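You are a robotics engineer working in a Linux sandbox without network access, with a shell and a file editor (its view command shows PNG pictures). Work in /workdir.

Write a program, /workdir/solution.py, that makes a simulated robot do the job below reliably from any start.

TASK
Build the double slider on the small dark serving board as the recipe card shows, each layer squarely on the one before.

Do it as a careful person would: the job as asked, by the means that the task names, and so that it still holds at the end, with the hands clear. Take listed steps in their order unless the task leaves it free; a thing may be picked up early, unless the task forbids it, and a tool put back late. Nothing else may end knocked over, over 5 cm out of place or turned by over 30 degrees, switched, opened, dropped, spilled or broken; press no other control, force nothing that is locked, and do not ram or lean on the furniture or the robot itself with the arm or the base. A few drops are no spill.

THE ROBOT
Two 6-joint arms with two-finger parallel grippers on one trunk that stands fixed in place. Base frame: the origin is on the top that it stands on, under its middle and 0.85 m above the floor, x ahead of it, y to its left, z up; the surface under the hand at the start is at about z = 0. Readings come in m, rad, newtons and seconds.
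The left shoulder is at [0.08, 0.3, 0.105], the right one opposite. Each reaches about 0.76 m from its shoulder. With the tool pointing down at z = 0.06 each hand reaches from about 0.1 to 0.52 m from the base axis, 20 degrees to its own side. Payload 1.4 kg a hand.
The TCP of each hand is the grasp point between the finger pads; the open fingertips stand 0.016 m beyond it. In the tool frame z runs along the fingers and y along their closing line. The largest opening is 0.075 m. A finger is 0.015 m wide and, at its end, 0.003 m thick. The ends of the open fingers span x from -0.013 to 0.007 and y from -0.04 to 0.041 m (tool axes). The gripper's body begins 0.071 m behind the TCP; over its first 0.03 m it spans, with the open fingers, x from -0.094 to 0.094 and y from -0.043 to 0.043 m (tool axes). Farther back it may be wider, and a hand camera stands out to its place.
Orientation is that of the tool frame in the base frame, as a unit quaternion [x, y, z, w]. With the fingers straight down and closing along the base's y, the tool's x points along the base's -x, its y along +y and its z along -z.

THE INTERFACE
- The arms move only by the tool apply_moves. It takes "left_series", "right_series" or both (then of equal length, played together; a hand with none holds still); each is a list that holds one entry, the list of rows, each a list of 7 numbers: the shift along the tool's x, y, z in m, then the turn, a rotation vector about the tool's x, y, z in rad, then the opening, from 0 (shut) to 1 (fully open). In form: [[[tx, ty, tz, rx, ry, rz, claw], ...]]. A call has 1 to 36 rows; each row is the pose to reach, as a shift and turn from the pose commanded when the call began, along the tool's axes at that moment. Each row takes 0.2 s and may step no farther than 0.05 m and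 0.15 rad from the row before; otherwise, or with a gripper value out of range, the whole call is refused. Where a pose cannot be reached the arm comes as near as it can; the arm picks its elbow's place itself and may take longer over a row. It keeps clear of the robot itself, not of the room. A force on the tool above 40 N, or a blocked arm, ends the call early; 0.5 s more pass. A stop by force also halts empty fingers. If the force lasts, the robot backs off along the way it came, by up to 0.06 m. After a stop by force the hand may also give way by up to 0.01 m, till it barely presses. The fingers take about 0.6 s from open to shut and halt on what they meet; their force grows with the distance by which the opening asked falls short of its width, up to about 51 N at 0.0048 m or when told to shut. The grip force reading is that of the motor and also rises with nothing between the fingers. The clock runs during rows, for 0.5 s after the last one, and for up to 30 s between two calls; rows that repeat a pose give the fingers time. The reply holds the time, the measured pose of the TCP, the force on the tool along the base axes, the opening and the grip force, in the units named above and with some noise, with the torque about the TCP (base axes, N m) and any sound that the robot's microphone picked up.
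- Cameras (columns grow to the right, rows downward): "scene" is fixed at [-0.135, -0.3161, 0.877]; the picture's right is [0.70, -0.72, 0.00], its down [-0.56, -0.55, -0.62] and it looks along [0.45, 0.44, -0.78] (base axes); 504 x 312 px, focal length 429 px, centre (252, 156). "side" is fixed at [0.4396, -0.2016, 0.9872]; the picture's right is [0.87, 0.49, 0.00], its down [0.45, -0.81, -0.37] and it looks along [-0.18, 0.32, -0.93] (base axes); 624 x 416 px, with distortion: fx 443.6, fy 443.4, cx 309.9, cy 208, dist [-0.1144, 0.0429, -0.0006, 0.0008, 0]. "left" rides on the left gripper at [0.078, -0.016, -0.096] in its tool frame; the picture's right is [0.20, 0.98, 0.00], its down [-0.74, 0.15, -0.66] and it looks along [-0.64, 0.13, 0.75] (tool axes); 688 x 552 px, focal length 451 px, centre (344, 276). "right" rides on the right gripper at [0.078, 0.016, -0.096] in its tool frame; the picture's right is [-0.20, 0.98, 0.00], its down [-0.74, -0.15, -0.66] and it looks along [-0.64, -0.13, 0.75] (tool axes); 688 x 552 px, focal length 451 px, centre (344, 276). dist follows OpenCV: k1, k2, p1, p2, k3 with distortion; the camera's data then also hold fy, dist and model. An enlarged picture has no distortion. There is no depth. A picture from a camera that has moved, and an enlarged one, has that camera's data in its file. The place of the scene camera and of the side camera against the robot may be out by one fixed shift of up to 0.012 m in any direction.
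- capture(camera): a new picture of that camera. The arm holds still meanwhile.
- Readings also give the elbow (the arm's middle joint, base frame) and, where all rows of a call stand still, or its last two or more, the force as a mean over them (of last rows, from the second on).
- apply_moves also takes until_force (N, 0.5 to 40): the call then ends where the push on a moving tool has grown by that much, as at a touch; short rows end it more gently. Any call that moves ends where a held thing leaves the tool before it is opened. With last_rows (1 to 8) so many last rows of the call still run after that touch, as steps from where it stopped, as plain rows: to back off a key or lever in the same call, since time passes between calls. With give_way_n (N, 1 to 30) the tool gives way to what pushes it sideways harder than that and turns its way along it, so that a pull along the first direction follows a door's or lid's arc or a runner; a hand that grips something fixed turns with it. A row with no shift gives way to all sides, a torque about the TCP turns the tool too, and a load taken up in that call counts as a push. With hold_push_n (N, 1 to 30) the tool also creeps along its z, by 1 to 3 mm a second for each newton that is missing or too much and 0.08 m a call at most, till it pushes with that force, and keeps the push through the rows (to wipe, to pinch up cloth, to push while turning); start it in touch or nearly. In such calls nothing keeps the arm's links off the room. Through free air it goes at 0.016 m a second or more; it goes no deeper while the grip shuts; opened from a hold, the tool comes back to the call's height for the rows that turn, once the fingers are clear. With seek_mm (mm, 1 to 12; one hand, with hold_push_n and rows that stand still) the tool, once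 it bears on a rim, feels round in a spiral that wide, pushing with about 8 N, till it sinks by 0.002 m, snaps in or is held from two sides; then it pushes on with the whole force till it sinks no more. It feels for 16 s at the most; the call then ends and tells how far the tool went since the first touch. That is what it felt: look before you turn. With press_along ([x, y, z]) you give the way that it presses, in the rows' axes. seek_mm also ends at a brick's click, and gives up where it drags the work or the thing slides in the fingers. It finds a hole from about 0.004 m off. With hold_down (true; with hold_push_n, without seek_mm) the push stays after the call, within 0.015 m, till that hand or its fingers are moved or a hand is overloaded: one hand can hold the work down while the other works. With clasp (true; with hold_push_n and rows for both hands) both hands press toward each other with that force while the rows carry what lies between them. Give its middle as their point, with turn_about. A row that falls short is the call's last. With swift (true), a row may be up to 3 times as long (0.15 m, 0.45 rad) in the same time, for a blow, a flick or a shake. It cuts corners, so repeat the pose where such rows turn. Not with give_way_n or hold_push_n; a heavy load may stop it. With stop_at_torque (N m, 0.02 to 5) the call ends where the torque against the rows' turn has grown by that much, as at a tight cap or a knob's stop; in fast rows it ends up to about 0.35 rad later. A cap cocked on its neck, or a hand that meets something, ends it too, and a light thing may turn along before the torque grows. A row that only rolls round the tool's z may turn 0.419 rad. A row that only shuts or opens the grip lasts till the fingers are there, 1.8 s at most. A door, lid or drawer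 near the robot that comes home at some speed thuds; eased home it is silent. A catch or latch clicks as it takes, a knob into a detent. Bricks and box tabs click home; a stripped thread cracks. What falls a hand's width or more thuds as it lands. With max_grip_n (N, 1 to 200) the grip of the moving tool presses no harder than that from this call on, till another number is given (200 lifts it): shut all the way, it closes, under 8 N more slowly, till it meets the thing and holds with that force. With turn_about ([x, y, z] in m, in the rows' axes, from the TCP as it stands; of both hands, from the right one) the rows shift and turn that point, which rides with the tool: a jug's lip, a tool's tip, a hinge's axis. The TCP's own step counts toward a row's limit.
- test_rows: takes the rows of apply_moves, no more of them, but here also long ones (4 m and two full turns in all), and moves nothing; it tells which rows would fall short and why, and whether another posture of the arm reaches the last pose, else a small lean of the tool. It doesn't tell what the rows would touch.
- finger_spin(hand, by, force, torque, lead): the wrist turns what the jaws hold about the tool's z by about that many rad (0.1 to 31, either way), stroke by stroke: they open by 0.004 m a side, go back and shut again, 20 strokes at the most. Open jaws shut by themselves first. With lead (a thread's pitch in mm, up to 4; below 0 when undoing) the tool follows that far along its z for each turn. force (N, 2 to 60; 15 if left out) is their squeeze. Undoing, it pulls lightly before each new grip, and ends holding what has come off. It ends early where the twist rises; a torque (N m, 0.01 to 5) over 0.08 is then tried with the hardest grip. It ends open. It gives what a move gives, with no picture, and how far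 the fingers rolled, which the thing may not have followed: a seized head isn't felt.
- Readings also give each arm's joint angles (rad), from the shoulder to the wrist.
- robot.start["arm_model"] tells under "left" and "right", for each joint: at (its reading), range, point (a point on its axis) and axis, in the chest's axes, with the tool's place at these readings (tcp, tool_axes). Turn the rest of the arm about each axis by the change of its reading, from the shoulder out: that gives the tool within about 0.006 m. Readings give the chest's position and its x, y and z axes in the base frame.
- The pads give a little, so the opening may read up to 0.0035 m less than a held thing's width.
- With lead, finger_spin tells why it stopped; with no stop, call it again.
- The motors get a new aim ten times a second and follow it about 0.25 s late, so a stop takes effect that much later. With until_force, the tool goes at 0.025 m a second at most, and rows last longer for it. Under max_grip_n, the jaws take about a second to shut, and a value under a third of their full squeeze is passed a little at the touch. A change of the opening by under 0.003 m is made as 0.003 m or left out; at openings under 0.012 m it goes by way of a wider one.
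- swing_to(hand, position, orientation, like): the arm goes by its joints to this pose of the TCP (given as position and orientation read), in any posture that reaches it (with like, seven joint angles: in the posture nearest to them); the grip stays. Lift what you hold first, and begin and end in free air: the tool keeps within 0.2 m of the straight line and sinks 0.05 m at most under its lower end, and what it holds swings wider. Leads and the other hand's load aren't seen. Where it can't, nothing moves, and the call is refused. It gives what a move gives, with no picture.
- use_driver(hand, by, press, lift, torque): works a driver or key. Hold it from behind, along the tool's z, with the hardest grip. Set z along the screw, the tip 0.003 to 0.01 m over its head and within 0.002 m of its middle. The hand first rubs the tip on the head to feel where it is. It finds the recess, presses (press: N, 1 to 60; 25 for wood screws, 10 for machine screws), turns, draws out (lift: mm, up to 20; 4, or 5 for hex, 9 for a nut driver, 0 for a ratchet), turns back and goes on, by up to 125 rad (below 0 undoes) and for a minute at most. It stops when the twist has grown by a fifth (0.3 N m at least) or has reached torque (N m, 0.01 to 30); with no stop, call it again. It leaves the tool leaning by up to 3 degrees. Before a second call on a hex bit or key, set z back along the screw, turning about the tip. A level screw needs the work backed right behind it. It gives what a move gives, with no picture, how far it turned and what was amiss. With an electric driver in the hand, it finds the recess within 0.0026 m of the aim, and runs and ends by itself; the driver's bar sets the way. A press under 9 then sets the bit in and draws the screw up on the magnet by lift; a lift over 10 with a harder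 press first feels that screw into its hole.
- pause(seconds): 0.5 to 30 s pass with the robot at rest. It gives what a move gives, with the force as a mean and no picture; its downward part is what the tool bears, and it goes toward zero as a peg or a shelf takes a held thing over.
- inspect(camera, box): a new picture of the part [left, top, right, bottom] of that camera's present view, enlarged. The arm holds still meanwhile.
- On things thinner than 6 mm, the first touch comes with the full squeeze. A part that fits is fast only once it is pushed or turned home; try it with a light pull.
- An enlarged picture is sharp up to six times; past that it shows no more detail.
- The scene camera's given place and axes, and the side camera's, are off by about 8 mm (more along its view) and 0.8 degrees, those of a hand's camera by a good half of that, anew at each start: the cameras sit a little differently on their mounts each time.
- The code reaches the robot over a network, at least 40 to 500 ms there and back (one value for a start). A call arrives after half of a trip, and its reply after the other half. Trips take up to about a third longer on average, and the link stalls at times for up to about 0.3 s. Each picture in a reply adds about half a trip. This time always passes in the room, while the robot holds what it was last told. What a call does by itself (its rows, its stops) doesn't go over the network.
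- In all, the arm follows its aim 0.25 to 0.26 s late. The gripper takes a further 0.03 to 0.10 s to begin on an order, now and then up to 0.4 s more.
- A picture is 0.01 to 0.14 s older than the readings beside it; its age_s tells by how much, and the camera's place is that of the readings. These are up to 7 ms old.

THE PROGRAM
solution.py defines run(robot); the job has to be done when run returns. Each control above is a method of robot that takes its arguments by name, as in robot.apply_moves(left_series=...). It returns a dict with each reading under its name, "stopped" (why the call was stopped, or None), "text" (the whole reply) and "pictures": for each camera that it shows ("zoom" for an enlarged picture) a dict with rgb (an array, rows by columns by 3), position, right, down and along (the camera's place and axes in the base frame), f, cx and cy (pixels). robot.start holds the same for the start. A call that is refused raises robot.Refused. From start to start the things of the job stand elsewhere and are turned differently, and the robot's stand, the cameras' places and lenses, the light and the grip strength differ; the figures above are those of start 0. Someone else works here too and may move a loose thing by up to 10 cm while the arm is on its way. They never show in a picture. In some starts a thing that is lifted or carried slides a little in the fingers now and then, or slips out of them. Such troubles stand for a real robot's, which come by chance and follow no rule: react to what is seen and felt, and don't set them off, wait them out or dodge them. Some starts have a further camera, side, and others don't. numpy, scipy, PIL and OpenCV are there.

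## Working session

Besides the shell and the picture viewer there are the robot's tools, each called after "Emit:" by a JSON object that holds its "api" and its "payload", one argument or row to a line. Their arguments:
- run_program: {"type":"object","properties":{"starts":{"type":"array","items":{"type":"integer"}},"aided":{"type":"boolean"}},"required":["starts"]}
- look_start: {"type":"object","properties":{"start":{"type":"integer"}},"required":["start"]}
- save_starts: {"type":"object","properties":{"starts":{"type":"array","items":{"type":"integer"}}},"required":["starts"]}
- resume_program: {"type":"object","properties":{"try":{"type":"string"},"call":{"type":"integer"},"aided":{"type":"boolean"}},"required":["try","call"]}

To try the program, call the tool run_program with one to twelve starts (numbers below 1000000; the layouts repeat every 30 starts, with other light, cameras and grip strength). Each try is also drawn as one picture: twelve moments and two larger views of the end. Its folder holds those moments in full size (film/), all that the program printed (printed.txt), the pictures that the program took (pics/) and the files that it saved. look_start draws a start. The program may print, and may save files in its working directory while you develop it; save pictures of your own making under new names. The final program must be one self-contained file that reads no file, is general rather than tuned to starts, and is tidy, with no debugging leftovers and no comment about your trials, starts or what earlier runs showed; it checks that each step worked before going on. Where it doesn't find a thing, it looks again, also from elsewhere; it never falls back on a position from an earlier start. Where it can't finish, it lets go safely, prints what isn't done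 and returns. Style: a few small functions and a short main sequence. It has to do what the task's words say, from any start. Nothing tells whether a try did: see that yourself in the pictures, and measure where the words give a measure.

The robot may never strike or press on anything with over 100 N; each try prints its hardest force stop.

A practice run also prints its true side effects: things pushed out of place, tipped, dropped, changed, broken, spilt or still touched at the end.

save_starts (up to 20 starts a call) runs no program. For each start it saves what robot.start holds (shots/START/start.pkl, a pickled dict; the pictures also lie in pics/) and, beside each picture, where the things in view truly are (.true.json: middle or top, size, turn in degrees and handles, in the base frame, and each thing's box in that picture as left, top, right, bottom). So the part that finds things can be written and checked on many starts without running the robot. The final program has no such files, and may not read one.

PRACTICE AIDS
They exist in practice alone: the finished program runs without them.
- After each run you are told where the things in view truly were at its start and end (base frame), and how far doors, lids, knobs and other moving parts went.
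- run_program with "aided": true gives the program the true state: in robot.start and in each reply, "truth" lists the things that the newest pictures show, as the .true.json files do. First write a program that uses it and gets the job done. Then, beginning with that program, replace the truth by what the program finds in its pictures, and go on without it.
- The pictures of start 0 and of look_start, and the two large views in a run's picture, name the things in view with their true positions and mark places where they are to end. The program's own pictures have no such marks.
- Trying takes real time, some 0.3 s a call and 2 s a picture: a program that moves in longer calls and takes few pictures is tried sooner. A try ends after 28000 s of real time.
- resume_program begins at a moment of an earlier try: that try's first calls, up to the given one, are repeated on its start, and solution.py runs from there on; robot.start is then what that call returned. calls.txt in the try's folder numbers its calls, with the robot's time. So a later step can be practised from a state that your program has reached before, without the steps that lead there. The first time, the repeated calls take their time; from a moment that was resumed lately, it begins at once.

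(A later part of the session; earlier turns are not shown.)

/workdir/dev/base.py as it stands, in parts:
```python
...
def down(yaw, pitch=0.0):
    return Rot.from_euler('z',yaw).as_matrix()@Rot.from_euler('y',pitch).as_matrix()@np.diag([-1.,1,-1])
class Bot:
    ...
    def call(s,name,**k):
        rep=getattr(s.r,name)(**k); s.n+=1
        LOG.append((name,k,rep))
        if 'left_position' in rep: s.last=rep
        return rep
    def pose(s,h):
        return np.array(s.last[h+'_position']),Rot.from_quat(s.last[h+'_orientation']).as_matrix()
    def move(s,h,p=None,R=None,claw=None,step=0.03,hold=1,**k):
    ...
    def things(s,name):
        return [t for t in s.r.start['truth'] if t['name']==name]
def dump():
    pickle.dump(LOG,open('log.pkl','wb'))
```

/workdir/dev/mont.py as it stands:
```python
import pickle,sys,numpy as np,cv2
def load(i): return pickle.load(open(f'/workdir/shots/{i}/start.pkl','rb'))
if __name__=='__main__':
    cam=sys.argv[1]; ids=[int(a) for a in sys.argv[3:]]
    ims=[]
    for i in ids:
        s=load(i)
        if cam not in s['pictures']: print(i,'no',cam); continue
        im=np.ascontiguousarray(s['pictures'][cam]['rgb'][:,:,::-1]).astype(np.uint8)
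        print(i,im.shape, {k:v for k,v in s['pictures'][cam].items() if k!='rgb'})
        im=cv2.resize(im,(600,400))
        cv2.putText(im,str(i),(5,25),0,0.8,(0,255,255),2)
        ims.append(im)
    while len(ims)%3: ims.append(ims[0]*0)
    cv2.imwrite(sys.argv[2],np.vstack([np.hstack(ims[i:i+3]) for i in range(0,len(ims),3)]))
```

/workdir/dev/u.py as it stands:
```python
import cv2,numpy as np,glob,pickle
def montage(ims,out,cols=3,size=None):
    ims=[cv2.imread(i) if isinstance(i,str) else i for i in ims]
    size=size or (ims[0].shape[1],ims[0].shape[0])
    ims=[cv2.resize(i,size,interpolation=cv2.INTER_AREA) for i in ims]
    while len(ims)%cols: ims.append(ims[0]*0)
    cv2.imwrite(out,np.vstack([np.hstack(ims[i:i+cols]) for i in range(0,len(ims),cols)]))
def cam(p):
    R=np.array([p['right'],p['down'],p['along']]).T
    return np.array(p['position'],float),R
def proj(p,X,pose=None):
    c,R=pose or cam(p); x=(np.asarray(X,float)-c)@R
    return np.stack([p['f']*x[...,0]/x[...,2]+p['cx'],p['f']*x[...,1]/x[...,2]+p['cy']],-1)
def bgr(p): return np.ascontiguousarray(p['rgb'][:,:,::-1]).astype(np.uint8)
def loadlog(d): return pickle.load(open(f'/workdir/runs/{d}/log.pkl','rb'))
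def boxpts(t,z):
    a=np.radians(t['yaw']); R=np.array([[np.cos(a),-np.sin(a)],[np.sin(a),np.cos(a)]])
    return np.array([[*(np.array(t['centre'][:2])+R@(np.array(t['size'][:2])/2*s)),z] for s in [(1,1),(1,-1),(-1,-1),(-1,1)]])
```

View /workdir/dev/m.png

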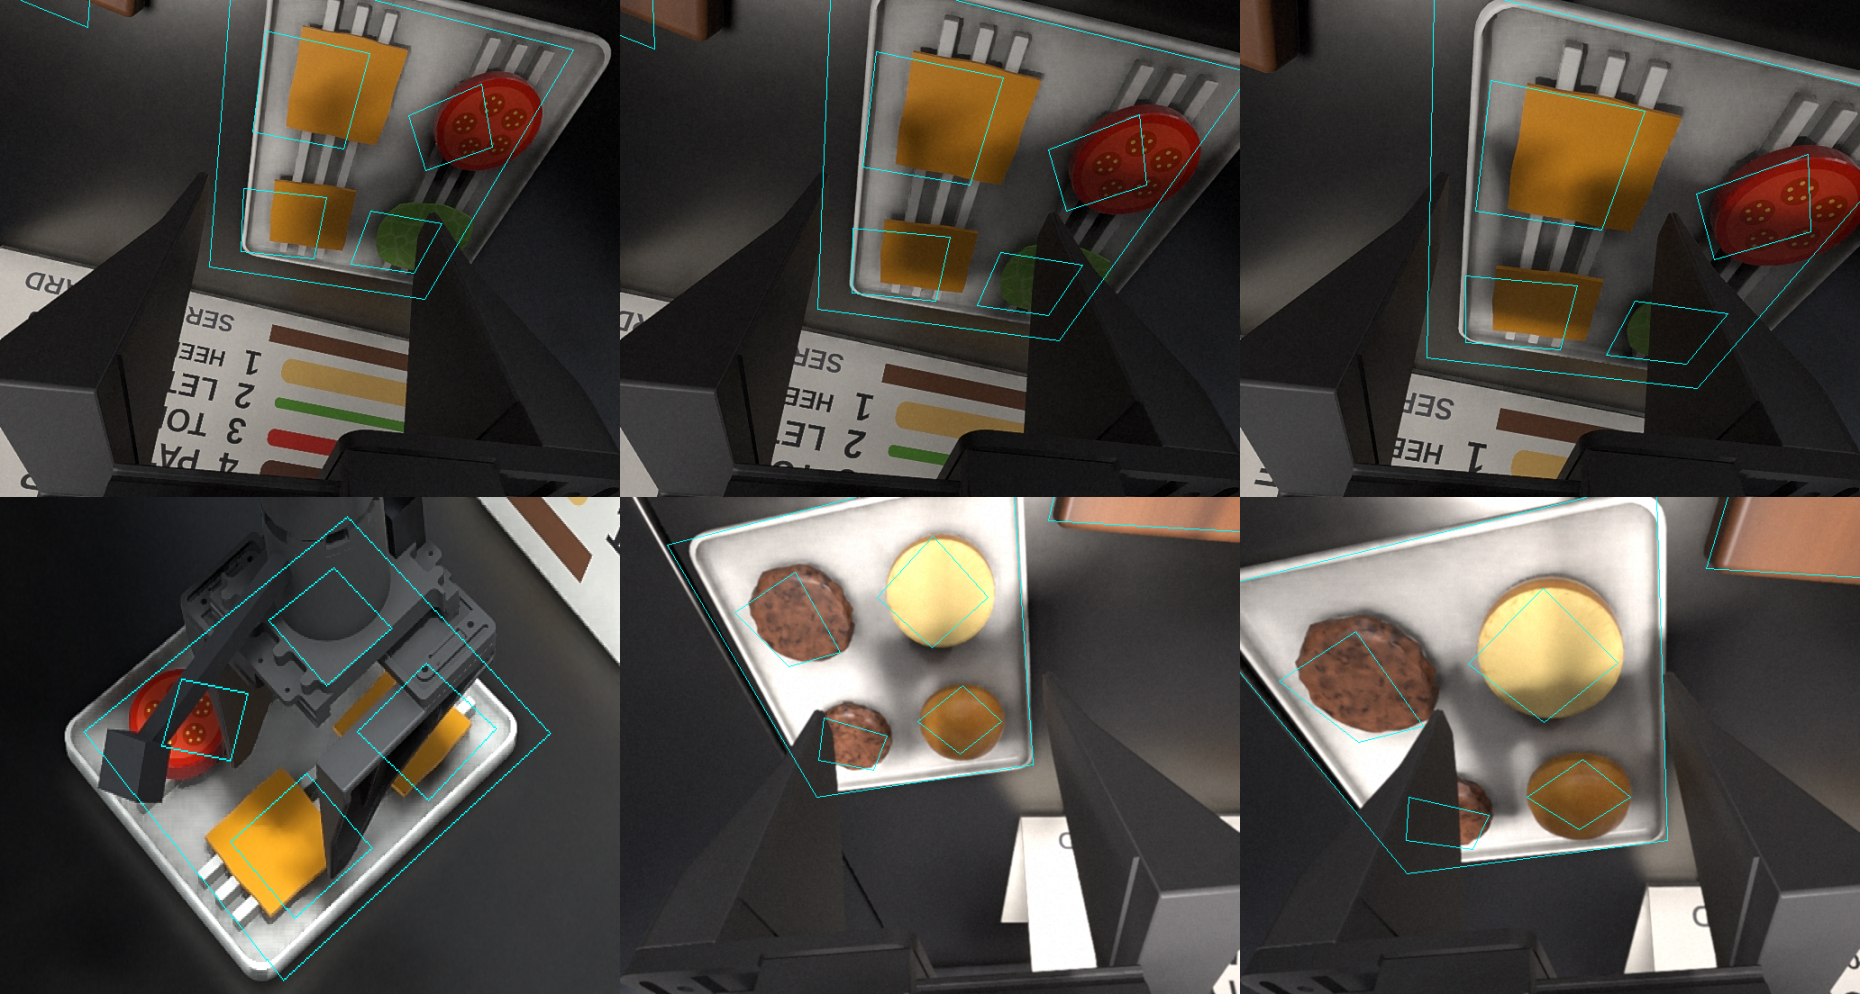

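```bash
cd /workdir/dev; python3 - <<'E'
from u import *
from scipy.spatial.transform import Rotation as Rot
from scipy.optimize import least_squares
L=loadlog('002_start0'); T=L[0][2]['truth']
X=np.array([c for t in T if t['name']=='cheddar slice' for c in t['own_corners']])
for n,k,r in L[1:]:
    if n=='capture' and k['camera']=='left':
        p=r['pictures']['left']; im=bgr(p); hsv=cv2.cvtColor(im,cv2.COLOR_BGR2HSV)
        m=((hsv[...,0]>12)&(hsv[...,0]<26)&(hsv[...,1]>170)&(hsv[...,2]>50)).astype(np.uint8); m[380:]=0
        cs=sorted(cv2.findContours(m,cv2.RETR_EXTERNAL,cv2.CHAIN_APPROX_NONE)[0],key=cv2.contourArea)[-2:]
        U=np.vstack([cv2.approxPolyDP(c,8,True)[:,0] for c in cs]).astype(float)
        P=proj(p,X)+[40,0]; U=U[[np.argmin(np.linalg.norm(U-q,axis=1)) for q in P]]
        c,R=cam(p)
        f=lambda x:(proj(p,X,(c+x[:3],Rot.from_rotvec(x[3:]).as_matrix()@R))+0-U).ravel()
        s=least_squares(f,np.zeros(6)); print(np.round(s.x[:3]*1e3,1),np.round(np.degrees(s.x[3:]),2),np.abs(s.fun).max())
        c2,R2=c+s.x[:3],Rot.from_rotvec(s.x[3:]).as_matrix()@R
        Rt=Rot.from_quat(last['left_orientation']).as_matrix(); pt=np.array(last['left_position'])
        tip=pt+Rt@[-0.003,0,0.016]; print('tip',tip,'true',c2+R2@R.T@(tip-c), proj(p,[pt+Rt@[x,y,0.016] for x in(-.013,.007) for y in (-.0375,.0375)]).round(1).tolist())
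    if n=='apply_moves': last=r
from mont import load
ims=[]
for i in range(20):
    s=load(i)
    for h in ('left','right'):
        p=s['pictures'][h]; c,R=cam(p); Rt=Rot.from_quat(s[h+'_orientation']).as_matrix(); pt=np.array(s[h+'_position'])
        if i<8: print(i,h,p['rgb'].shape,p['f'],p['cx'],p['cy'],'dist' in p,np.round(Rt.T@(c-pt),4),np.round((Rt.T@R)[:,2],3))
        if i<12 and h=='left':
            im=bgr(p); im=(255*(im/255.)**.5).astype(np.uint8)
            for q in proj(p,[pt+Rt@[x,y,0.016] for x in(-.013,.007) for y in (-.0375,.0375)]): cv2.circle(im,tuple(q.astype(int)),3,(0,255,255),-1)
            ims.append(im)
montage(ims,'m.png',4,(460,369))
E
```

```text
[-8.6 -2.3  2.7] [-3.82 -2.95 -0.73] 1.5180608782676472
tip [0.30509385 0.178708   0.1175    ] true [0.30226493 0.16789695 0.12416831] [[217.1, 244.1], [444.8, 280.7], [218.7, 188.9], [467.5, 232.9]]
[-9.7 -7.3  0.4] [-2.45 -3.34 -0.54] 2.99687295939367
tip [0.30611925 0.17925854 0.0723433 ] true [0.30283842 0.16647399 0.07738225] [[218.2, 241.6], [447.1, 278.6], [219.9, 185.9], [470.2, 230.5]]
[-9.1 -3.3 -1.5] [-3.3  -3.64 -0.83] 3.0564037938878528
tip [0.30965506 0.17715452 0.03523051] true [0.30762498 0.16628006 0.03886823] [[217.6, 244.6], [445.2, 281.5], [219.3, 189.5], [468.0, 233.8]]
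0 left (552, 688, 3) 451.0 344.0 276.0 False [ 0.0784 -0.0159 -0.0966] [-0.644  0.134  0.754]
0 right (552, 688, 3) 451.0 344.0 276.0 False [ 0.0787  0.0161 -0.0964] [-0.644 -0.132  0.754]
1 left (552, 688, 3) 451.0 344.0 276.0 False [ 0.0784 -0.0166 -0.0968] [-0.644  0.133  0.754]
1 right (552, 688, 3) 451.0 344.0 276.0 False [ 0.0778  0.016  -0.0962] [-0.644 -0.133  0.754]
2 left (552, 688, 3) 451.0 344.0 276.0 False [ 0.0779 -0.0159 -0.0967] [-0.644  0.133  0.754]
2 right (552, 688, 3) 451.0 344.0 276.0 False [ 0.0787  0.0166 -0.0958] [-0.644 -0.133  0.753]
3 left (552, 688, 3) 451.0 344.0 276.0 False [ 0.0787 -0.0165 -0.0969] [-0.642  0.134  0.755]
3 right (552, 688, 3) 451.0 344.0 276.0 False [ 0.0782  0.0155 -0.0962] [-0.641 -0.134  0.756]
4 left (552, 688, 3) 451.0 344.0 276.0 False [ 0.078  -0.0166 -0.0969] [-0.643  0.133  0.754]
4 right (552, 688, 3) 451.0 344.0 276.0 False [ 0.0781  0.0166 -0.0959] [-0.643 -0.133  0.754]
5 left (552, 688, 3) 451.0 344.0 276.0 False [ 0.0784 -0.0163 -0.0968] [-0.642  0.132  0.755]
5 right (552, 688, 3) 451.0 344.0 276.0 False [ 0.0787  0.0157 -0.096 ] [-0.644 -0.134  0.753]
6 left (552, 688, 3) 451.0 344.0 276.0 False [ 0.0782 -0.0162 -0.0965] [-0.644  0.133  0.753]
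6 right (552, 688, 3) 451.0 344.0 276.0 False [ 0.0778  0.0164 -0.0964] [-0.642 -0.133  0.755]
7 left (552, 688, 3) 451.0 344.0 276.0 False [ 0.0784 -0.0161 -0.0966] [-0.644  0.133  0.753]
7 right (552, 688, 3) 451.0 344.0 276.0 False [ 0.0781  0.0157 -0.0961] [-0.643 -0.132  0.754]
```

View /workdir/dev/m.png

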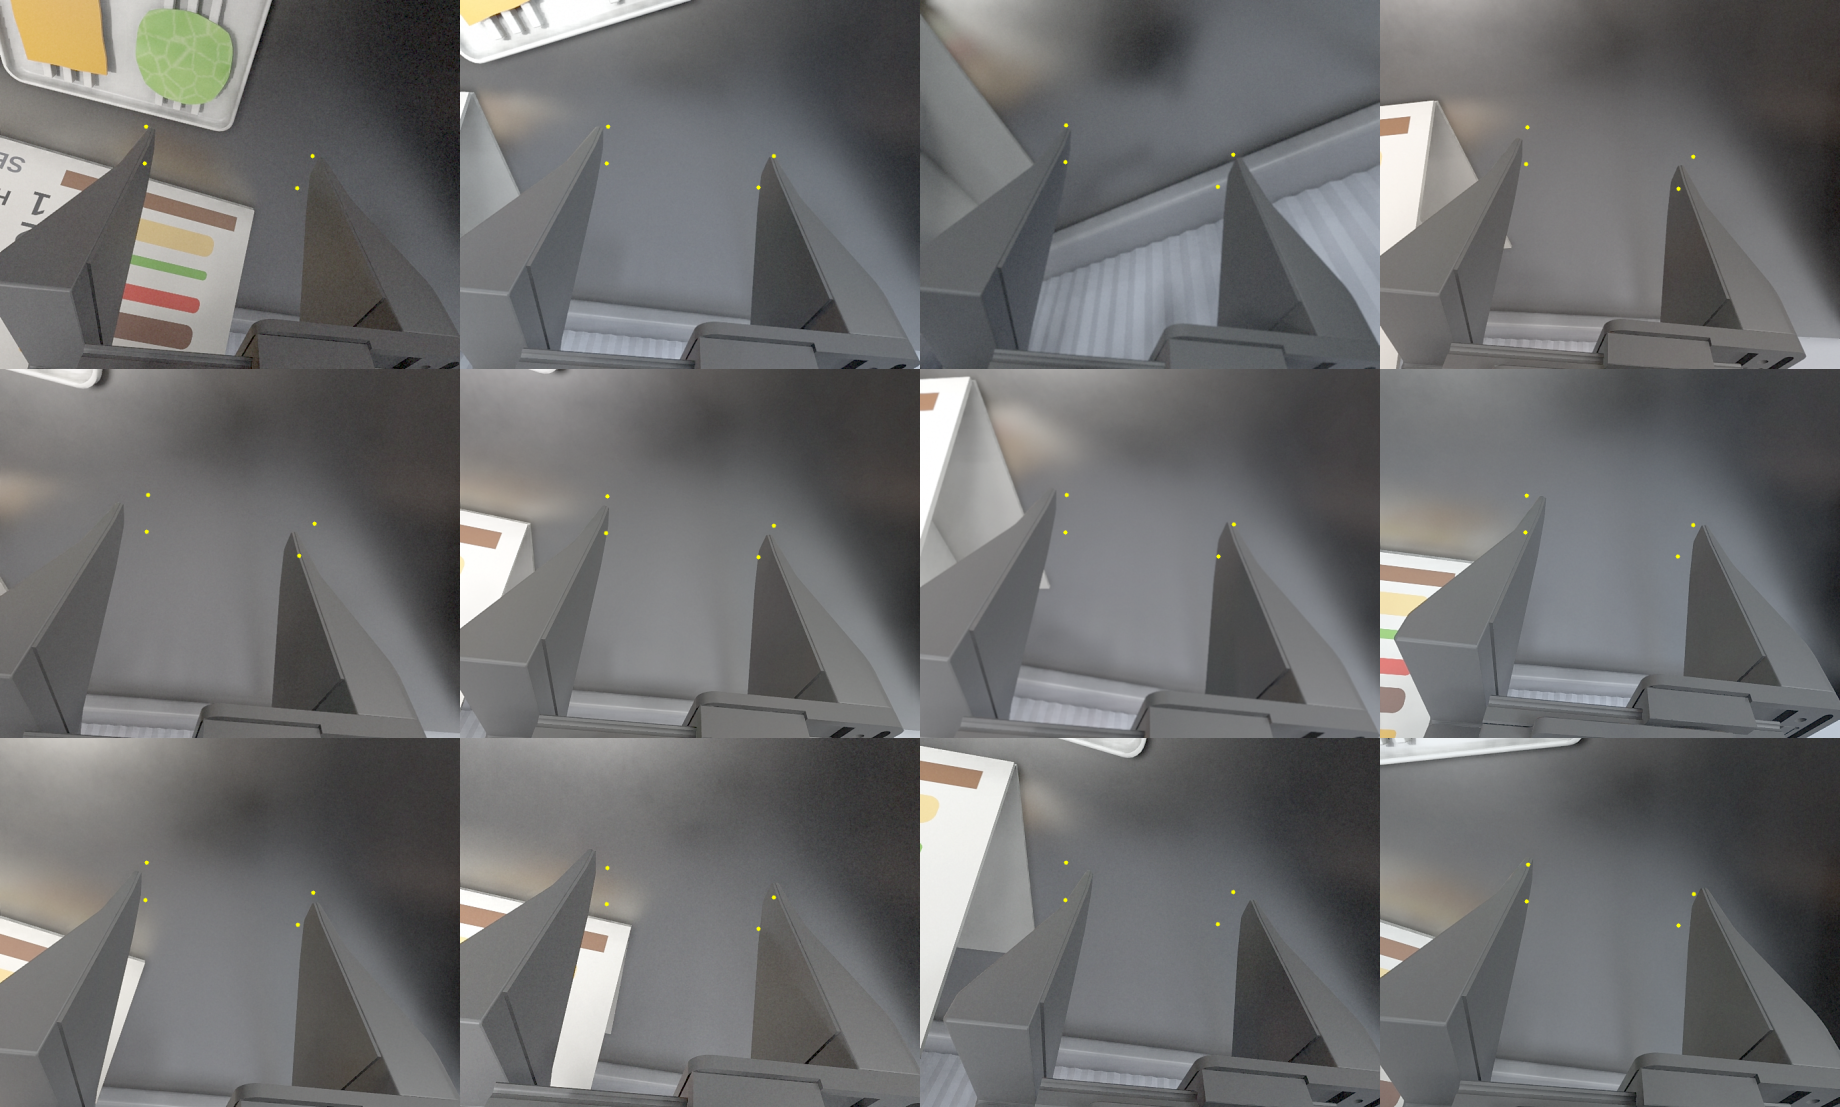

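```bash
cd /workdir; cat >> dev/base.py <<'E'
def zoom(b,camera,X,half):
    p=b.r.start['pictures'][camera]; R=np.array([p['right'],p['down'],p['along']]).T; x=(np.array(X)-p['position'])@R
    u,v=p['f']*x[0]/x[2]+p['cx'],p['f']*x[1]/x[2]+p['cy']; r=half*p['f']/x[2]
    return b.call('inspect',camera=camera,box=[int(u-r*1.25),int(v-r),int(u+r*1.25),int(v+r)])
def tell(rep,name,near):
    ts=[t for t in rep['truth'] if t['name']==name]
    if ts: print('   ',{k:v for k,v in min(ts,key=lambda t:np.linalg.norm(np.array(t['centre'])-near)).items() if k not in('corners','name')})
E
cat > dev/e2.py <<'E'
def run(robot):
    b=Bot(robot)
    try:
        ch=sorted(b.things('cheddar slice'),key=lambda t:t['centre'][0])[0]
        c=np.array(ch['centre'])+[0.002,0.008,0]; R=down(np.radians(-3))
        b.move('left',c+[0,0,0.1],R,claw=0.88)
        b.move('left',c+[0,0,0.04],R)
        b.move('left',c+[0,0,0.03],R)
        b.move('left',c+[0,0,0.015],R,step=0.01)
        b.move('left',c+[0,0,0.007],R,step=0.01)
        b.move('left',c+[0,0,0.007],R,step=0.01)
        tell(b.call('capture',camera='left'),'cheddar slice',c)
        zoom(b,'scene',c+[0,0,.01],0.07)
        for w in (0.052,0.048,0.044,0.040):
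            b.move('left',claw=w/0.075,hold=3)
            tell(b.call('capture',camera='left'),'cheddar slice',c)
        zoom(b,'scene',c+[0,0,.01],0.07)
        b.move('left',c+[0,0,0.06],R,step=0.01)
        tell(b.call('capture',camera='left'),'cheddar slice',c)
        zoom(b,'scene',c+[0,0,.04],0.07)
    finally: dump()
E
cat dev/base.py dev/e2.py > solution.py
cat > dev/show.py <<'E'
import sys
from u import *
d=sys.argv[1]; d=sorted(glob.glob(f'/workdir/runs/{d}*'))[-1]
f=[x for x in sorted(glob.glob(d+'/pics/*.png')) if '/000_' not in x]
sl=slice(*[int(a) if a else None for a in sys.argv[2].split(':')]) if len(sys.argv)>2 else slice(None)
f=f[sl]; cols=int(sys.argv[3]) if len(sys.argv)>3 else 3; W=int(sys.argv[4]) if len(sys.argv)>4 else 1500
ims=[]
for x in f:
    im=cv2.resize(cv2.imread(x),(688,552)); im=(255*(im/255.)**.7).astype(np.uint8); cv2.putText(im,x.split('/')[-1][:-4],(5,540),0,1,(0,255,255),2); ims.append(im)
w=W//cols; montage(ims,'/workdir/dev/m.png',cols,(w,int(w*.8)))
E
```

```text
(no output)
```

Emit:
{"api": "run_program", "payload": {
  "starts": [0],
  "aided": true
}}

```text
start 0: the program ran to its end; ended at 21 s after 20 calls; force stops 0; side effects: slider cheddar0 is still touched; picture: runs/003_start0/film.png
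truly, at the start (base frame, m): slider heel middle [0.273, -0.113, 0.012]; lettuce leaf middle [0.398, 0.252, 0.013], its own corners [[0.375, 0.279, 0.013], [0.372, 0.229, 0.013], [0.42, 0.226, 0.013], [0.423, 0.275, 0.013]], 100% lying open; tomato slice middle [0.308, 0.258, 0.017]; slider patty middle [0.274, -0.193, 0.011]; slider patty middle [0.365, -0.189, 0.01]; cheddar slice middle [0.303, 0.178, 0.013], its own corners [[0.278, 0.206, 0.013], [0.275, 0.154, 0.013], [0.328, 0.15, 0.013], [0.331, 0.203, 0.013]], 100% lying open; cheddar slice middle [0.393, 0.172, 0.013], its own corners [[0.366, 0.199, 0.013], [0.367, 0.146, 0.013], [0.42, 0.146, 0.013], [0.42, 0.199, 0.013]], 100% lying open; slider crown middle [0.363, -0.113, 0.015]; serving board middle [0.204, 0.026, 0.01], turned -15.0 degrees; garnish tray middle [0.351, 0.215, 0.006], turned -94.0 degrees; bun tray middle [0.318, -0.152, 0.006], turned -90.0 degrees; recipe card middle [0.606, 0.115, 0.133], turned -99.0 degrees
truly, at the end (base frame, m): slider heel middle [0.273, -0.113, 0.012]; lettuce leaf middle [0.399, 0.252, 0.013], its own corners [[0.375, 0.279, 0.013], [0.373, 0.228, 0.013], [0.421, 0.227, 0.013], [0.423, 0.275, 0.013]], 100% lying open; tomato slice middle [0.309, 0.257, 0.017]; slider patty middle [0.274, -0.193, 0.011]; slider patty middle [0.365, -0.189, 0.01]; cheddar slice middle [0.296, 0.179, 0.056], its own corners [[0.272, 0.202, 0.045], [0.271, 0.158, 0.046], [0.323, 0.157, 0.053], [0.325, 0.197, 0.051]], 83% lying open; cheddar slice middle [0.395, 0.171, 0.013], its own corners [[0.367, 0.197, 0.013], [0.369, 0.144, 0.013], [0.422, 0.146, 0.013], [0.421, 0.199, 0.013]], 100% lying open; slider crown middle [0.363, -0.113, 0.015]; serving board middle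 [0.204, 0.026, 0.01], turned -15.0 degrees; garnish tray middle [0.352, 0.214, 0.006], turned -93.0 degrees; bun tray middle [0.318, -0.152, 0.006], turned -90.0 degrees; recipe card middle [0.606, 0.115, 0.133], turned -99.0 degrees
1 left t 1.8 p [0.305  0.1864 0.1114] err [ 0.   0.4 -1.6] rerr [-0.4  1.5 -0.6] F [7.6, -2.0, 1.7] w 0.066 0.0 None []
2 left t 3.0 p [0.3045 0.1877 0.0577] err [-0.5  1.7  4.7] rerr [-0.  -0.8  0.1] F [3.1, 0.9, 1.8] w 0.066 0.2 None []
3 left t 4.0 p [0.3073 0.186  0.0452] err [2.3 0.  2.2] rerr [-0.  -1.   0.1] F [0.7, 1.6, 2.4] w 0.066 0.0 None []
4 left t 5.2 p [0.3062 0.1863 0.0288] err [1.2 0.3 0.8] rerr [ 0.1 -0.3  0.3] F [1.4, 0.5, 3.0] w 0.066 0.2 None []
5 left t 6.2 p [0.3041 0.1871 0.0214] err [-0.9  1.1  1.4] rerr [0.3 0.2 0.3] F [1.4, 1.1, 4.2] w 0.066 0.0 None []
6 left t 7.2 p [0.3041 0.1868 0.0214] err [-0.9  0.8  1.4] rerr [0.2 0.2 0.1] F [-0.3, 1.2, 4.7] w 0.066 0.3 None []
    {'centre': [0.303, 0.178, 0.013], 'top_z': 0.013, 'own_corners': [[0.278, 0.206, 0.013], [0.275, 0.154, 0.013], [0.328, 0.15, 0.013], [0.331, 0.203, 0.013]], 'lies_open': 1.0}
9 left t 13.7 p [0.3044 0.1873 0.021 ] err None rerr None F [-0.4, 1.1, 6.2] w 0.052 0.4 None []
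    {'centre': [0.302, 0.181, 0.017], 'top_z': 0.026, 'own_corners': [[0.278, 0.207, 0.009], [0.275, 0.156, 0.013], [0.328, 0.155, 0.018], [0.33, 0.205, 0.017]], 'lies_open': 1.0}
11 left t 15.4 p [0.3046 0.1859 0.0206] err None rerr None F [0.7, 0.7, 6.4] w 0.0478 0.0 None []
    {'centre': [0.302, 0.18, 0.02], 'top_z': 0.031, 'own_corners': [[0.278, 0.205, 0.01], [0.276, 0.156, 0.011], [0.328, 0.155, 0.02], [0.33, 0.201, 0.018]], 'lies_open': 0.97}
13 left t 17.2 p [0.3045 0.1842 0.021 ] err None rerr None F [0.4, 0.5, 5.5] w 0.0444 0.0 None []
    {'centre': [0.301, 0.178, 0.021], 'top_z': 0.033, 'own_corners': [[0.277, 0.202, 0.01], [0.276, 0.155, 0.011], [0.328, 0.154, 0.021], [0.33, 0.198, 0.018]], 'lies_open': 0.91}
15 left t 18.7 p [0.3051 0.1832 0.0209] err None rerr None F [-0.3, -0.2, 5.9] w 0.0399 0.0 None []
    {'centre': [0.301, 0.177, 0.022], 'top_z': 0.035, 'own_corners': [[0.278, 0.2, 0.01], [0.276, 0.155, 0.012], [0.328, 0.155, 0.021], [0.33, 0.194, 0.017]], 'lies_open': 0.83}
18 left t 20.9 p [0.3006 0.1861 0.0554] err [ -4.4   0.1 -17.6] rerr [0.4 1.8 0.1] F [-0.5, 0.0, -4.3] w 0.0399 0.5 None []
    {'centre': [0.296, 0.179, 0.056], 'top_z': 0.068, 'own_corners': [[0.272, 0.202, 0.045], [0.271, 0.158, 0.046], [0.323, 0.157, 0.053], [0.325, 0.197, 0.051]], 'lies_open': 0.83}
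```

```bash
cd /workdir/dev; ls ../runs; python3 show.py 003
```

```text
002_start0
003_start0
```

View /workdir/dev/m.png

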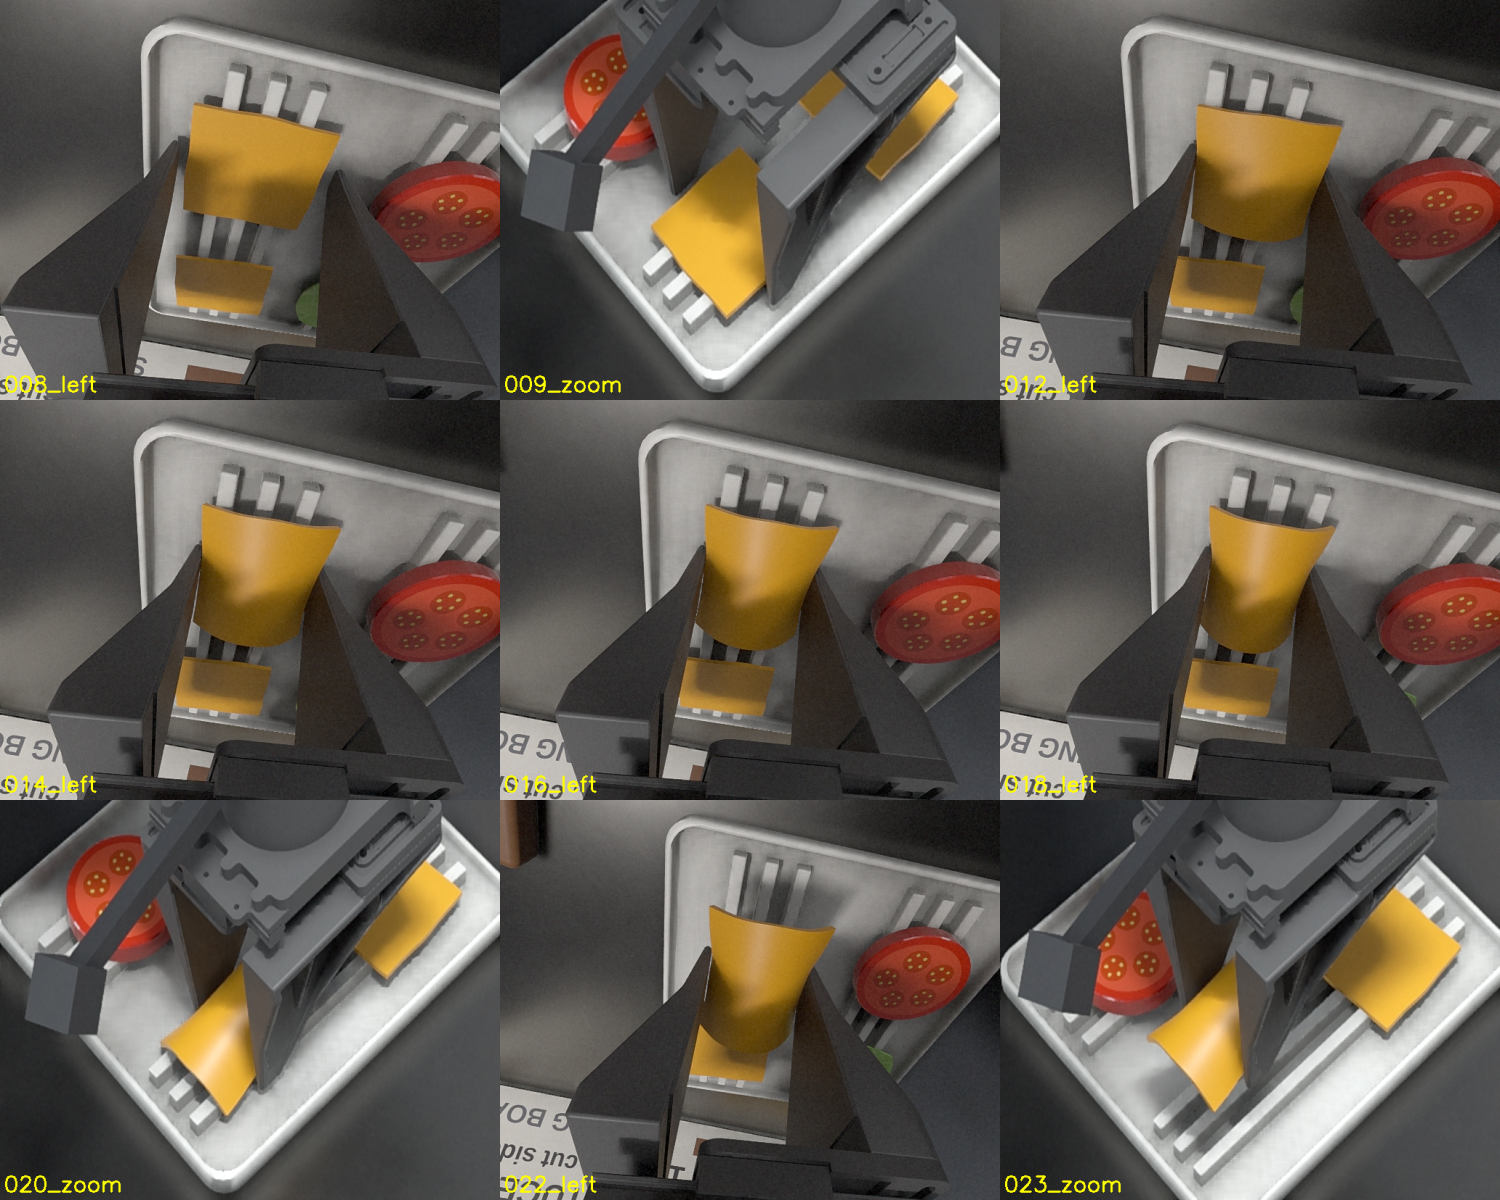

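```bash
cd /workdir; cat > dev/kin.py <<'E'
import numpy as np
from scipy.spatial.transform import Rotation as Rot
J=[0,1,3,4,5,6]
class Kin:
    def __init__(s,start,h):
        m=start['arm_model'][h]; ch=np.array(start['chest position'])
        s.q0=np.array(m['at'])[J]; s.pt=np.array(m['point'])[J]+ch; s.ax=np.array(m['axis'])[J]; s.ax/=np.linalg.norm(s.ax,axis=1)[:,None]
        s.rng=np.array(m['range'])[J]; s.tcp=np.array(m['tcp'])+ch; s.R0=Rot.from_matrix(np.array(m['tool_axes']).T).as_matrix()
    def fk(s,q):
        R=np.eye(3); t=np.zeros(3); P=[];A=[]
        for p,a,Rj in zip(s.pt,s.ax,Rot.from_rotvec(s.ax*(q-s.q0)[:,None]).as_matrix()):
            P.append(R@p+t); A.append(R@a); t=t+R@(p-Rj@p); R=R@Rj
        p=R@s.tcp+t; A=np.array(A)
        return p,R@s.R0,np.hstack([np.cross(A,p-np.array(P)),A]).T
    def ik(s,p,R,q):
        q=np.array(q,float)
        for _ in range(40):
            p1,R1,Jm=s.fk(q); e=np.r_[p-p1,Rot.from_matrix(R@R1.T).as_rotvec()]
            if np.abs(e).max()<1e-6: break
            d=np.linalg.solve(Jm.T@Jm+1e-5*np.eye(6),Jm.T@e); q=q+d/max(1,np.abs(d).max()/0.4)
        return q
E
cat > dev/e3.py <<'E'
def run(robot):
    b=Bot(robot); rng=np.random.default_rng(1)
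    try:
        for h,name in (('left','garnish tray'),('right','bun tray')):
            c=np.array(b.things(name)[0]['centre']); c[2]=0.09
            b.move(h,c,down(0))
            for i in range(26):
                sc=[1,0.15,0.5,0.07][i%4]
                d=rng.normal(size=3)*0.02*sc; w=rng.normal(size=3)*0.08*sc
                p,R=b.pose(h)
                if i%4==0: d=R.T@(c-p)+d; w=Rot.from_matrix(R.T@down(0)).as_rotvec()+w
                n=3; rows=[[*(d*min(1,(k+1)/n)),*(w*min(1,(k+1)/n)),1] for k in range(n+2)]
                b.call('apply_moves',**{h+'_series':[np.array(rows).tolist()]})
                if i%8==0: b.call('pause',seconds=1.0)
            b.move(h,np.array(robot.start[h+'_position']),down(0))
    finally: dump()
E
cat dev/base.py dev/e3.py > solution.py
```

```text
(no output)
```

Emit:
{"api": "run_program", "payload": {
  "starts": [0,3,5],
  "aided": true
}}

```text
start 0: the program ran to its end; ended at 103 s after 64 calls; force stops 0; side effects: none; picture: runs/004_start0/film.png
truly, at the start (base frame, m): slider heel middle [0.273, -0.113, 0.012]; lettuce leaf middle [0.398, 0.252, 0.013], its own corners [[0.375, 0.279, 0.013], [0.372, 0.229, 0.013], [0.42, 0.226, 0.013], [0.423, 0.275, 0.013]], 100% lying open; tomato slice middle [0.308, 0.258, 0.017]; slider patty middle [0.274, -0.193, 0.011]; slider patty middle [0.365, -0.189, 0.01]; cheddar slice middle [0.303, 0.178, 0.013], its own corners [[0.278, 0.206, 0.013], [0.275, 0.154, 0.013], [0.328, 0.15, 0.013], [0.331, 0.203, 0.013]], 100% lying open; cheddar slice middle [0.393, 0.172, 0.013], its own corners [[0.366, 0.199, 0.013], [0.367, 0.146, 0.013], [0.42, 0.146, 0.013], [0.42, 0.199, 0.013]], 100% lying open; slider crown middle [0.363, -0.113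, 0.015]; serving board middle [0.204, 0.026, 0.01], turned -15.0 degrees; garnish tray middle [0.351, 0.215, 0.006], turned -94.0 degrees; bun tray middle [0.318, -0.152, 0.006], turned -90.0 degrees; recipe card middle [0.606, 0.115, 0.133], turned -99.0 degrees
truly, at the end (base frame, m): slider heel middle [0.273, -0.113, 0.012]; lettuce leaf middle [0.398, 0.252, 0.013], its own corners [[0.375, 0.279, 0.013], [0.372, 0.229, 0.013], [0.42, 0.226, 0.013], [0.423, 0.275, 0.013]], 100% lying open; tomato slice middle [0.308, 0.258, 0.017]; slider patty middle [0.274, -0.193, 0.011]; slider patty middle [0.365, -0.189, 0.01]; cheddar slice middle [0.303, 0.178, 0.013], its own corners [[0.278, 0.206, 0.013], [0.275, 0.154, 0.013], [0.328, 0.15, 0.013], [0.331, 0.203, 0.013]], 100% lying open; cheddar slice middle [0.393, 0.172, 0.013], its own corners [[0.366, 0.199, 0.013], [0.367, 0.146, 0.013], [0.42, 0.146, 0.013], [0.42, 0.199, 0.013]], 100% lying open; slider crown middle [0.363, -0.113, 0.015]; serving board middle [0.204, 0.026, 0.01], turned -15.0 degrees; garnish tray middle [0.351, 0.215, 0.006], turned -94.0 degrees; bun tray middle [0.318, -0.152, 0.006], turned -90.0 degrees; recipe card middle [0.606, 0.115, 0.133], turned -99.0 degrees
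1 left t 1.6 p [0.3491 0.2158 0.0871] err [-1.9  0.8 -2.9] rerr [-0.3  1.7 -0.7] F [8.0, -1.4, 0.8] w 0.075 0.0 None []
32 left t 50.8 p [0.3909 0.2897 0.13  ] err [-3.9 -3.7  8.7] rerr [-0.1 -2.3  0.8] F [-8.7, -0.7, -3.7] w 0.075 0.1 None []
33 right t 52.8 p [ 0.3178 -0.1526  0.0878] err [-0.2 -0.6 -2.2] rerr [0.2 1.3 0.9] F [7.0, 3.2, 2.2] w 0.075 0.0 None []
64 right t 102.7 p [ 0.3939 -0.292   0.1304] err [-4.3  2.6  5.4] rerr [ 1.3 -1.9 -1.1] F [-9.3, 0.0, -4.0] w 0.075 0.1 None []

start 3: the program ran to its end; ended at 103 s after 64 calls; force stops 0; side effects: none; picture: runs/004_start3/film.png
truly, at the start (base frame, m): slider heel middle [0.27, -0.221, 0.012]; lettuce leaf middle [0.3, 0.167, 0.013], its own corners [[0.274, 0.191, 0.013], [0.277, 0.141, 0.013], [0.324, 0.145, 0.013], [0.322, 0.193, 0.013]], 100% lying open; tomato slice middle [0.21, 0.163, 0.017]; slider patty middle [0.273, -0.302, 0.011]; slider patty middle [0.365, -0.295, 0.01]; cheddar slice middle [0.214, 0.083, 0.013], its own corners [[0.186, 0.108, 0.013], [0.189, 0.055, 0.013], [0.242, 0.057, 0.013], [0.239, 0.111, 0.013]], 100% lying open; cheddar slice middle [0.304, 0.088, 0.013], its own corners [[0.275, 0.111, 0.013], [0.281, 0.058, 0.013], [0.334, 0.064, 0.013], [0.327, 0.118, 0.013]], 100% lying open; slider crown middle [0.36, -0.219, 0.015]; serving board middle [0.333, -0.062, 0.01], turned -174.0 degrees; bun tray middle [0.316, -0.259, 0.006], turned -88.0 degrees; garnish tray middle [0.257, 0.125, 0.006], turned -87.0 degrees; recipe card middle [0.582, -0.012, 0.133], turned -75.0 degrees
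truly, at the end (base frame, m): slider heel middle [0.27, -0.221, 0.012]; lettuce leaf middle [0.3, 0.167, 0.013], its own corners [[0.274, 0.191, 0.013], [0.277, 0.141, 0.013], [0.324, 0.145, 0.013], [0.322, 0.193, 0.013]], 100% lying open; tomato slice middle [0.21, 0.163, 0.017]; slider patty middle [0.273, -0.302, 0.011]; slider patty middle [0.365, -0.295, 0.01]; cheddar slice middle [0.214, 0.083, 0.013], its own corners [[0.186, 0.108, 0.013], [0.189, 0.055, 0.013], [0.242, 0.057, 0.013], [0.239, 0.111, 0.013]], 100% lying open; cheddar slice middle [0.304, 0.088, 0.013], its own corners [[0.275, 0.111, 0.013], [0.281, 0.058, 0.013], [0.334, 0.064, 0.013], [0.327, 0.118, 0.013]], 100% lying open; slider crown middle [0.36, -0.219, 0.015]; serving board middle [0.333, -0.062, 0.01], turned -174.0 degrees; bun tray middle [0.316, -0.259, 0.006], turned -88.0 degrees; garnish tray middle [0.257, 0.125, 0.006], turned -87.0 degrees; recipe card middle [0.582, -0.012, 0.133], turned -75.0 degrees
1 left t 2.4 p [0.2573 0.1248 0.0901] err [ 0.3 -0.2  0.1] rerr [-0.3  1.3 -0.6] F [5.7, -3.1, 2.2] w 0.075 0.0 None []
32 left t 52.5 p [0.3978 0.2922 0.1352] err [ 0.4 -1.9  8. ] rerr [-0.5 -1.9  0. ] F [-8.5, -0.4, -4.7] w 0.075 0.1 None []
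33 right t 54.1 p [ 0.3149 -0.2593  0.0887] err [-1.1 -0.3 -1.3] rerr [0.5 1.6 0.1] F [7.4, -1.3, 1.7] w 0.075 0.1 None []
64 right t 103.2 p [ 0.395  -0.292   0.1257] err [-2.7  2.2  0.7] rerr [ 0.6 -1.  -0.6] F [-8.0, 0.9, -4.1] w 0.075 0.1 None []

start 5: the program ran to its end; ended at 109 s after 64 calls; force stops 0; side effects: none; picture: runs/004_start5/film.png
truly, at the start (base frame, m): slider heel middle [0.244, -0.22, 0.012]; lettuce leaf middle [0.307, 0.169, 0.013], its own corners [[0.287, 0.198, 0.013], [0.28, 0.148, 0.013], [0.327, 0.142, 0.013], [0.334, 0.19, 0.013]], 100% lying open; tomato slice middle [0.218, 0.182, 0.017]; slider patty middle [0.254, -0.3, 0.011]; slider patty middle [0.344, -0.286, 0.01]; cheddar slice middle [0.207, 0.103, 0.013], its own corners [[0.185, 0.132, 0.013], [0.177, 0.08, 0.013], [0.23, 0.072, 0.013], [0.237, 0.125, 0.013]], 100% lying open; cheddar slice middle [0.296, 0.09, 0.013], its own corners [[0.272, 0.118, 0.013], [0.268, 0.066, 0.013], [0.321, 0.062, 0.013], [0.325, 0.115, 0.013]], 100% lying open; slider crown middle [0.334, -0.211, 0.015]; serving board middle [0.303, -0.07, 0.01], turned -90.0 degrees; bun tray middle [0.293, -0.254, 0.006], turned -84.0 degrees; garnish tray middle [0.257, 0.136, 0.006], turned -98.0 degrees; recipe card middle [0.559, -0.052, 0.133], turned -95.0 degrees
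truly, at the end (base frame, m): slider heel middle [0.244, -0.22, 0.012]; lettuce leaf middle [0.307, 0.169, 0.013], its own corners [[0.287, 0.198, 0.013], [0.28, 0.148, 0.013], [0.327, 0.142, 0.013], [0.334, 0.19, 0.013]], 100% lying open; tomato slice middle [0.218, 0.182, 0.017]; slider patty middle [0.254, -0.3, 0.011]; slider patty middle [0.344, -0.286, 0.01]; cheddar slice middle [0.207, 0.103, 0.013], its own corners [[0.185, 0.132, 0.013], [0.177, 0.08, 0.013], [0.23, 0.072, 0.013], [0.237, 0.125, 0.013]], 100% lying open; cheddar slice middle [0.296, 0.09, 0.013], its own corners [[0.272, 0.118, 0.013], [0.268, 0.066, 0.013], [0.321, 0.062, 0.013], [0.325, 0.115, 0.013]], 100% lying open; slider crown middle [0.334, -0.211, 0.015]; serving board middle [0.303, -0.07, 0.01], turned -90.0 degrees; bun tray middle [0.293, -0.254, 0.006], turned -84.0 degrees; garnish tray middle [0.257, 0.136, 0.006], turned -98.0 degrees; recipe card middle [0.559, -0.052, 0.133], turned -95.0 degrees
1 left t 2.4 p [0.258  0.1371 0.0884] err [ 1.   1.1 -1.6] rerr [ 0.1  1.1 -0.5] F [6.1, -3.0, 1.5] w 0.0749 0.0 None []
32 left t 55.1 p [0.3981 0.2884 0.1238] err [ 1.  -5.7  6.3] rerr [-0.5 -1.5 -0.3] F [-9.2, 0.5, -4.5] w 0.0749 0.1 None []
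33 right t 56.8 p [ 0.2922 -0.2563  0.0901] err [-0.8 -2.3  0.1] rerr [0.3 1.4 0.3] F [6.2, -0.2, 1.8] w 0.0749 0.2 None []
64 right t 108.6 p [ 0.3971 -0.2932  0.1256] err [-1.8  2.1  0.6] rerr [ 0.8 -1.8 -0.9] F [-9.7, 0.5, -3.9] w 0.0749 0.1 None []
```

```bash
ls /workdir/runs
```

```text
002_start0
003_start0
004_start0
004_start3
004_start5
```

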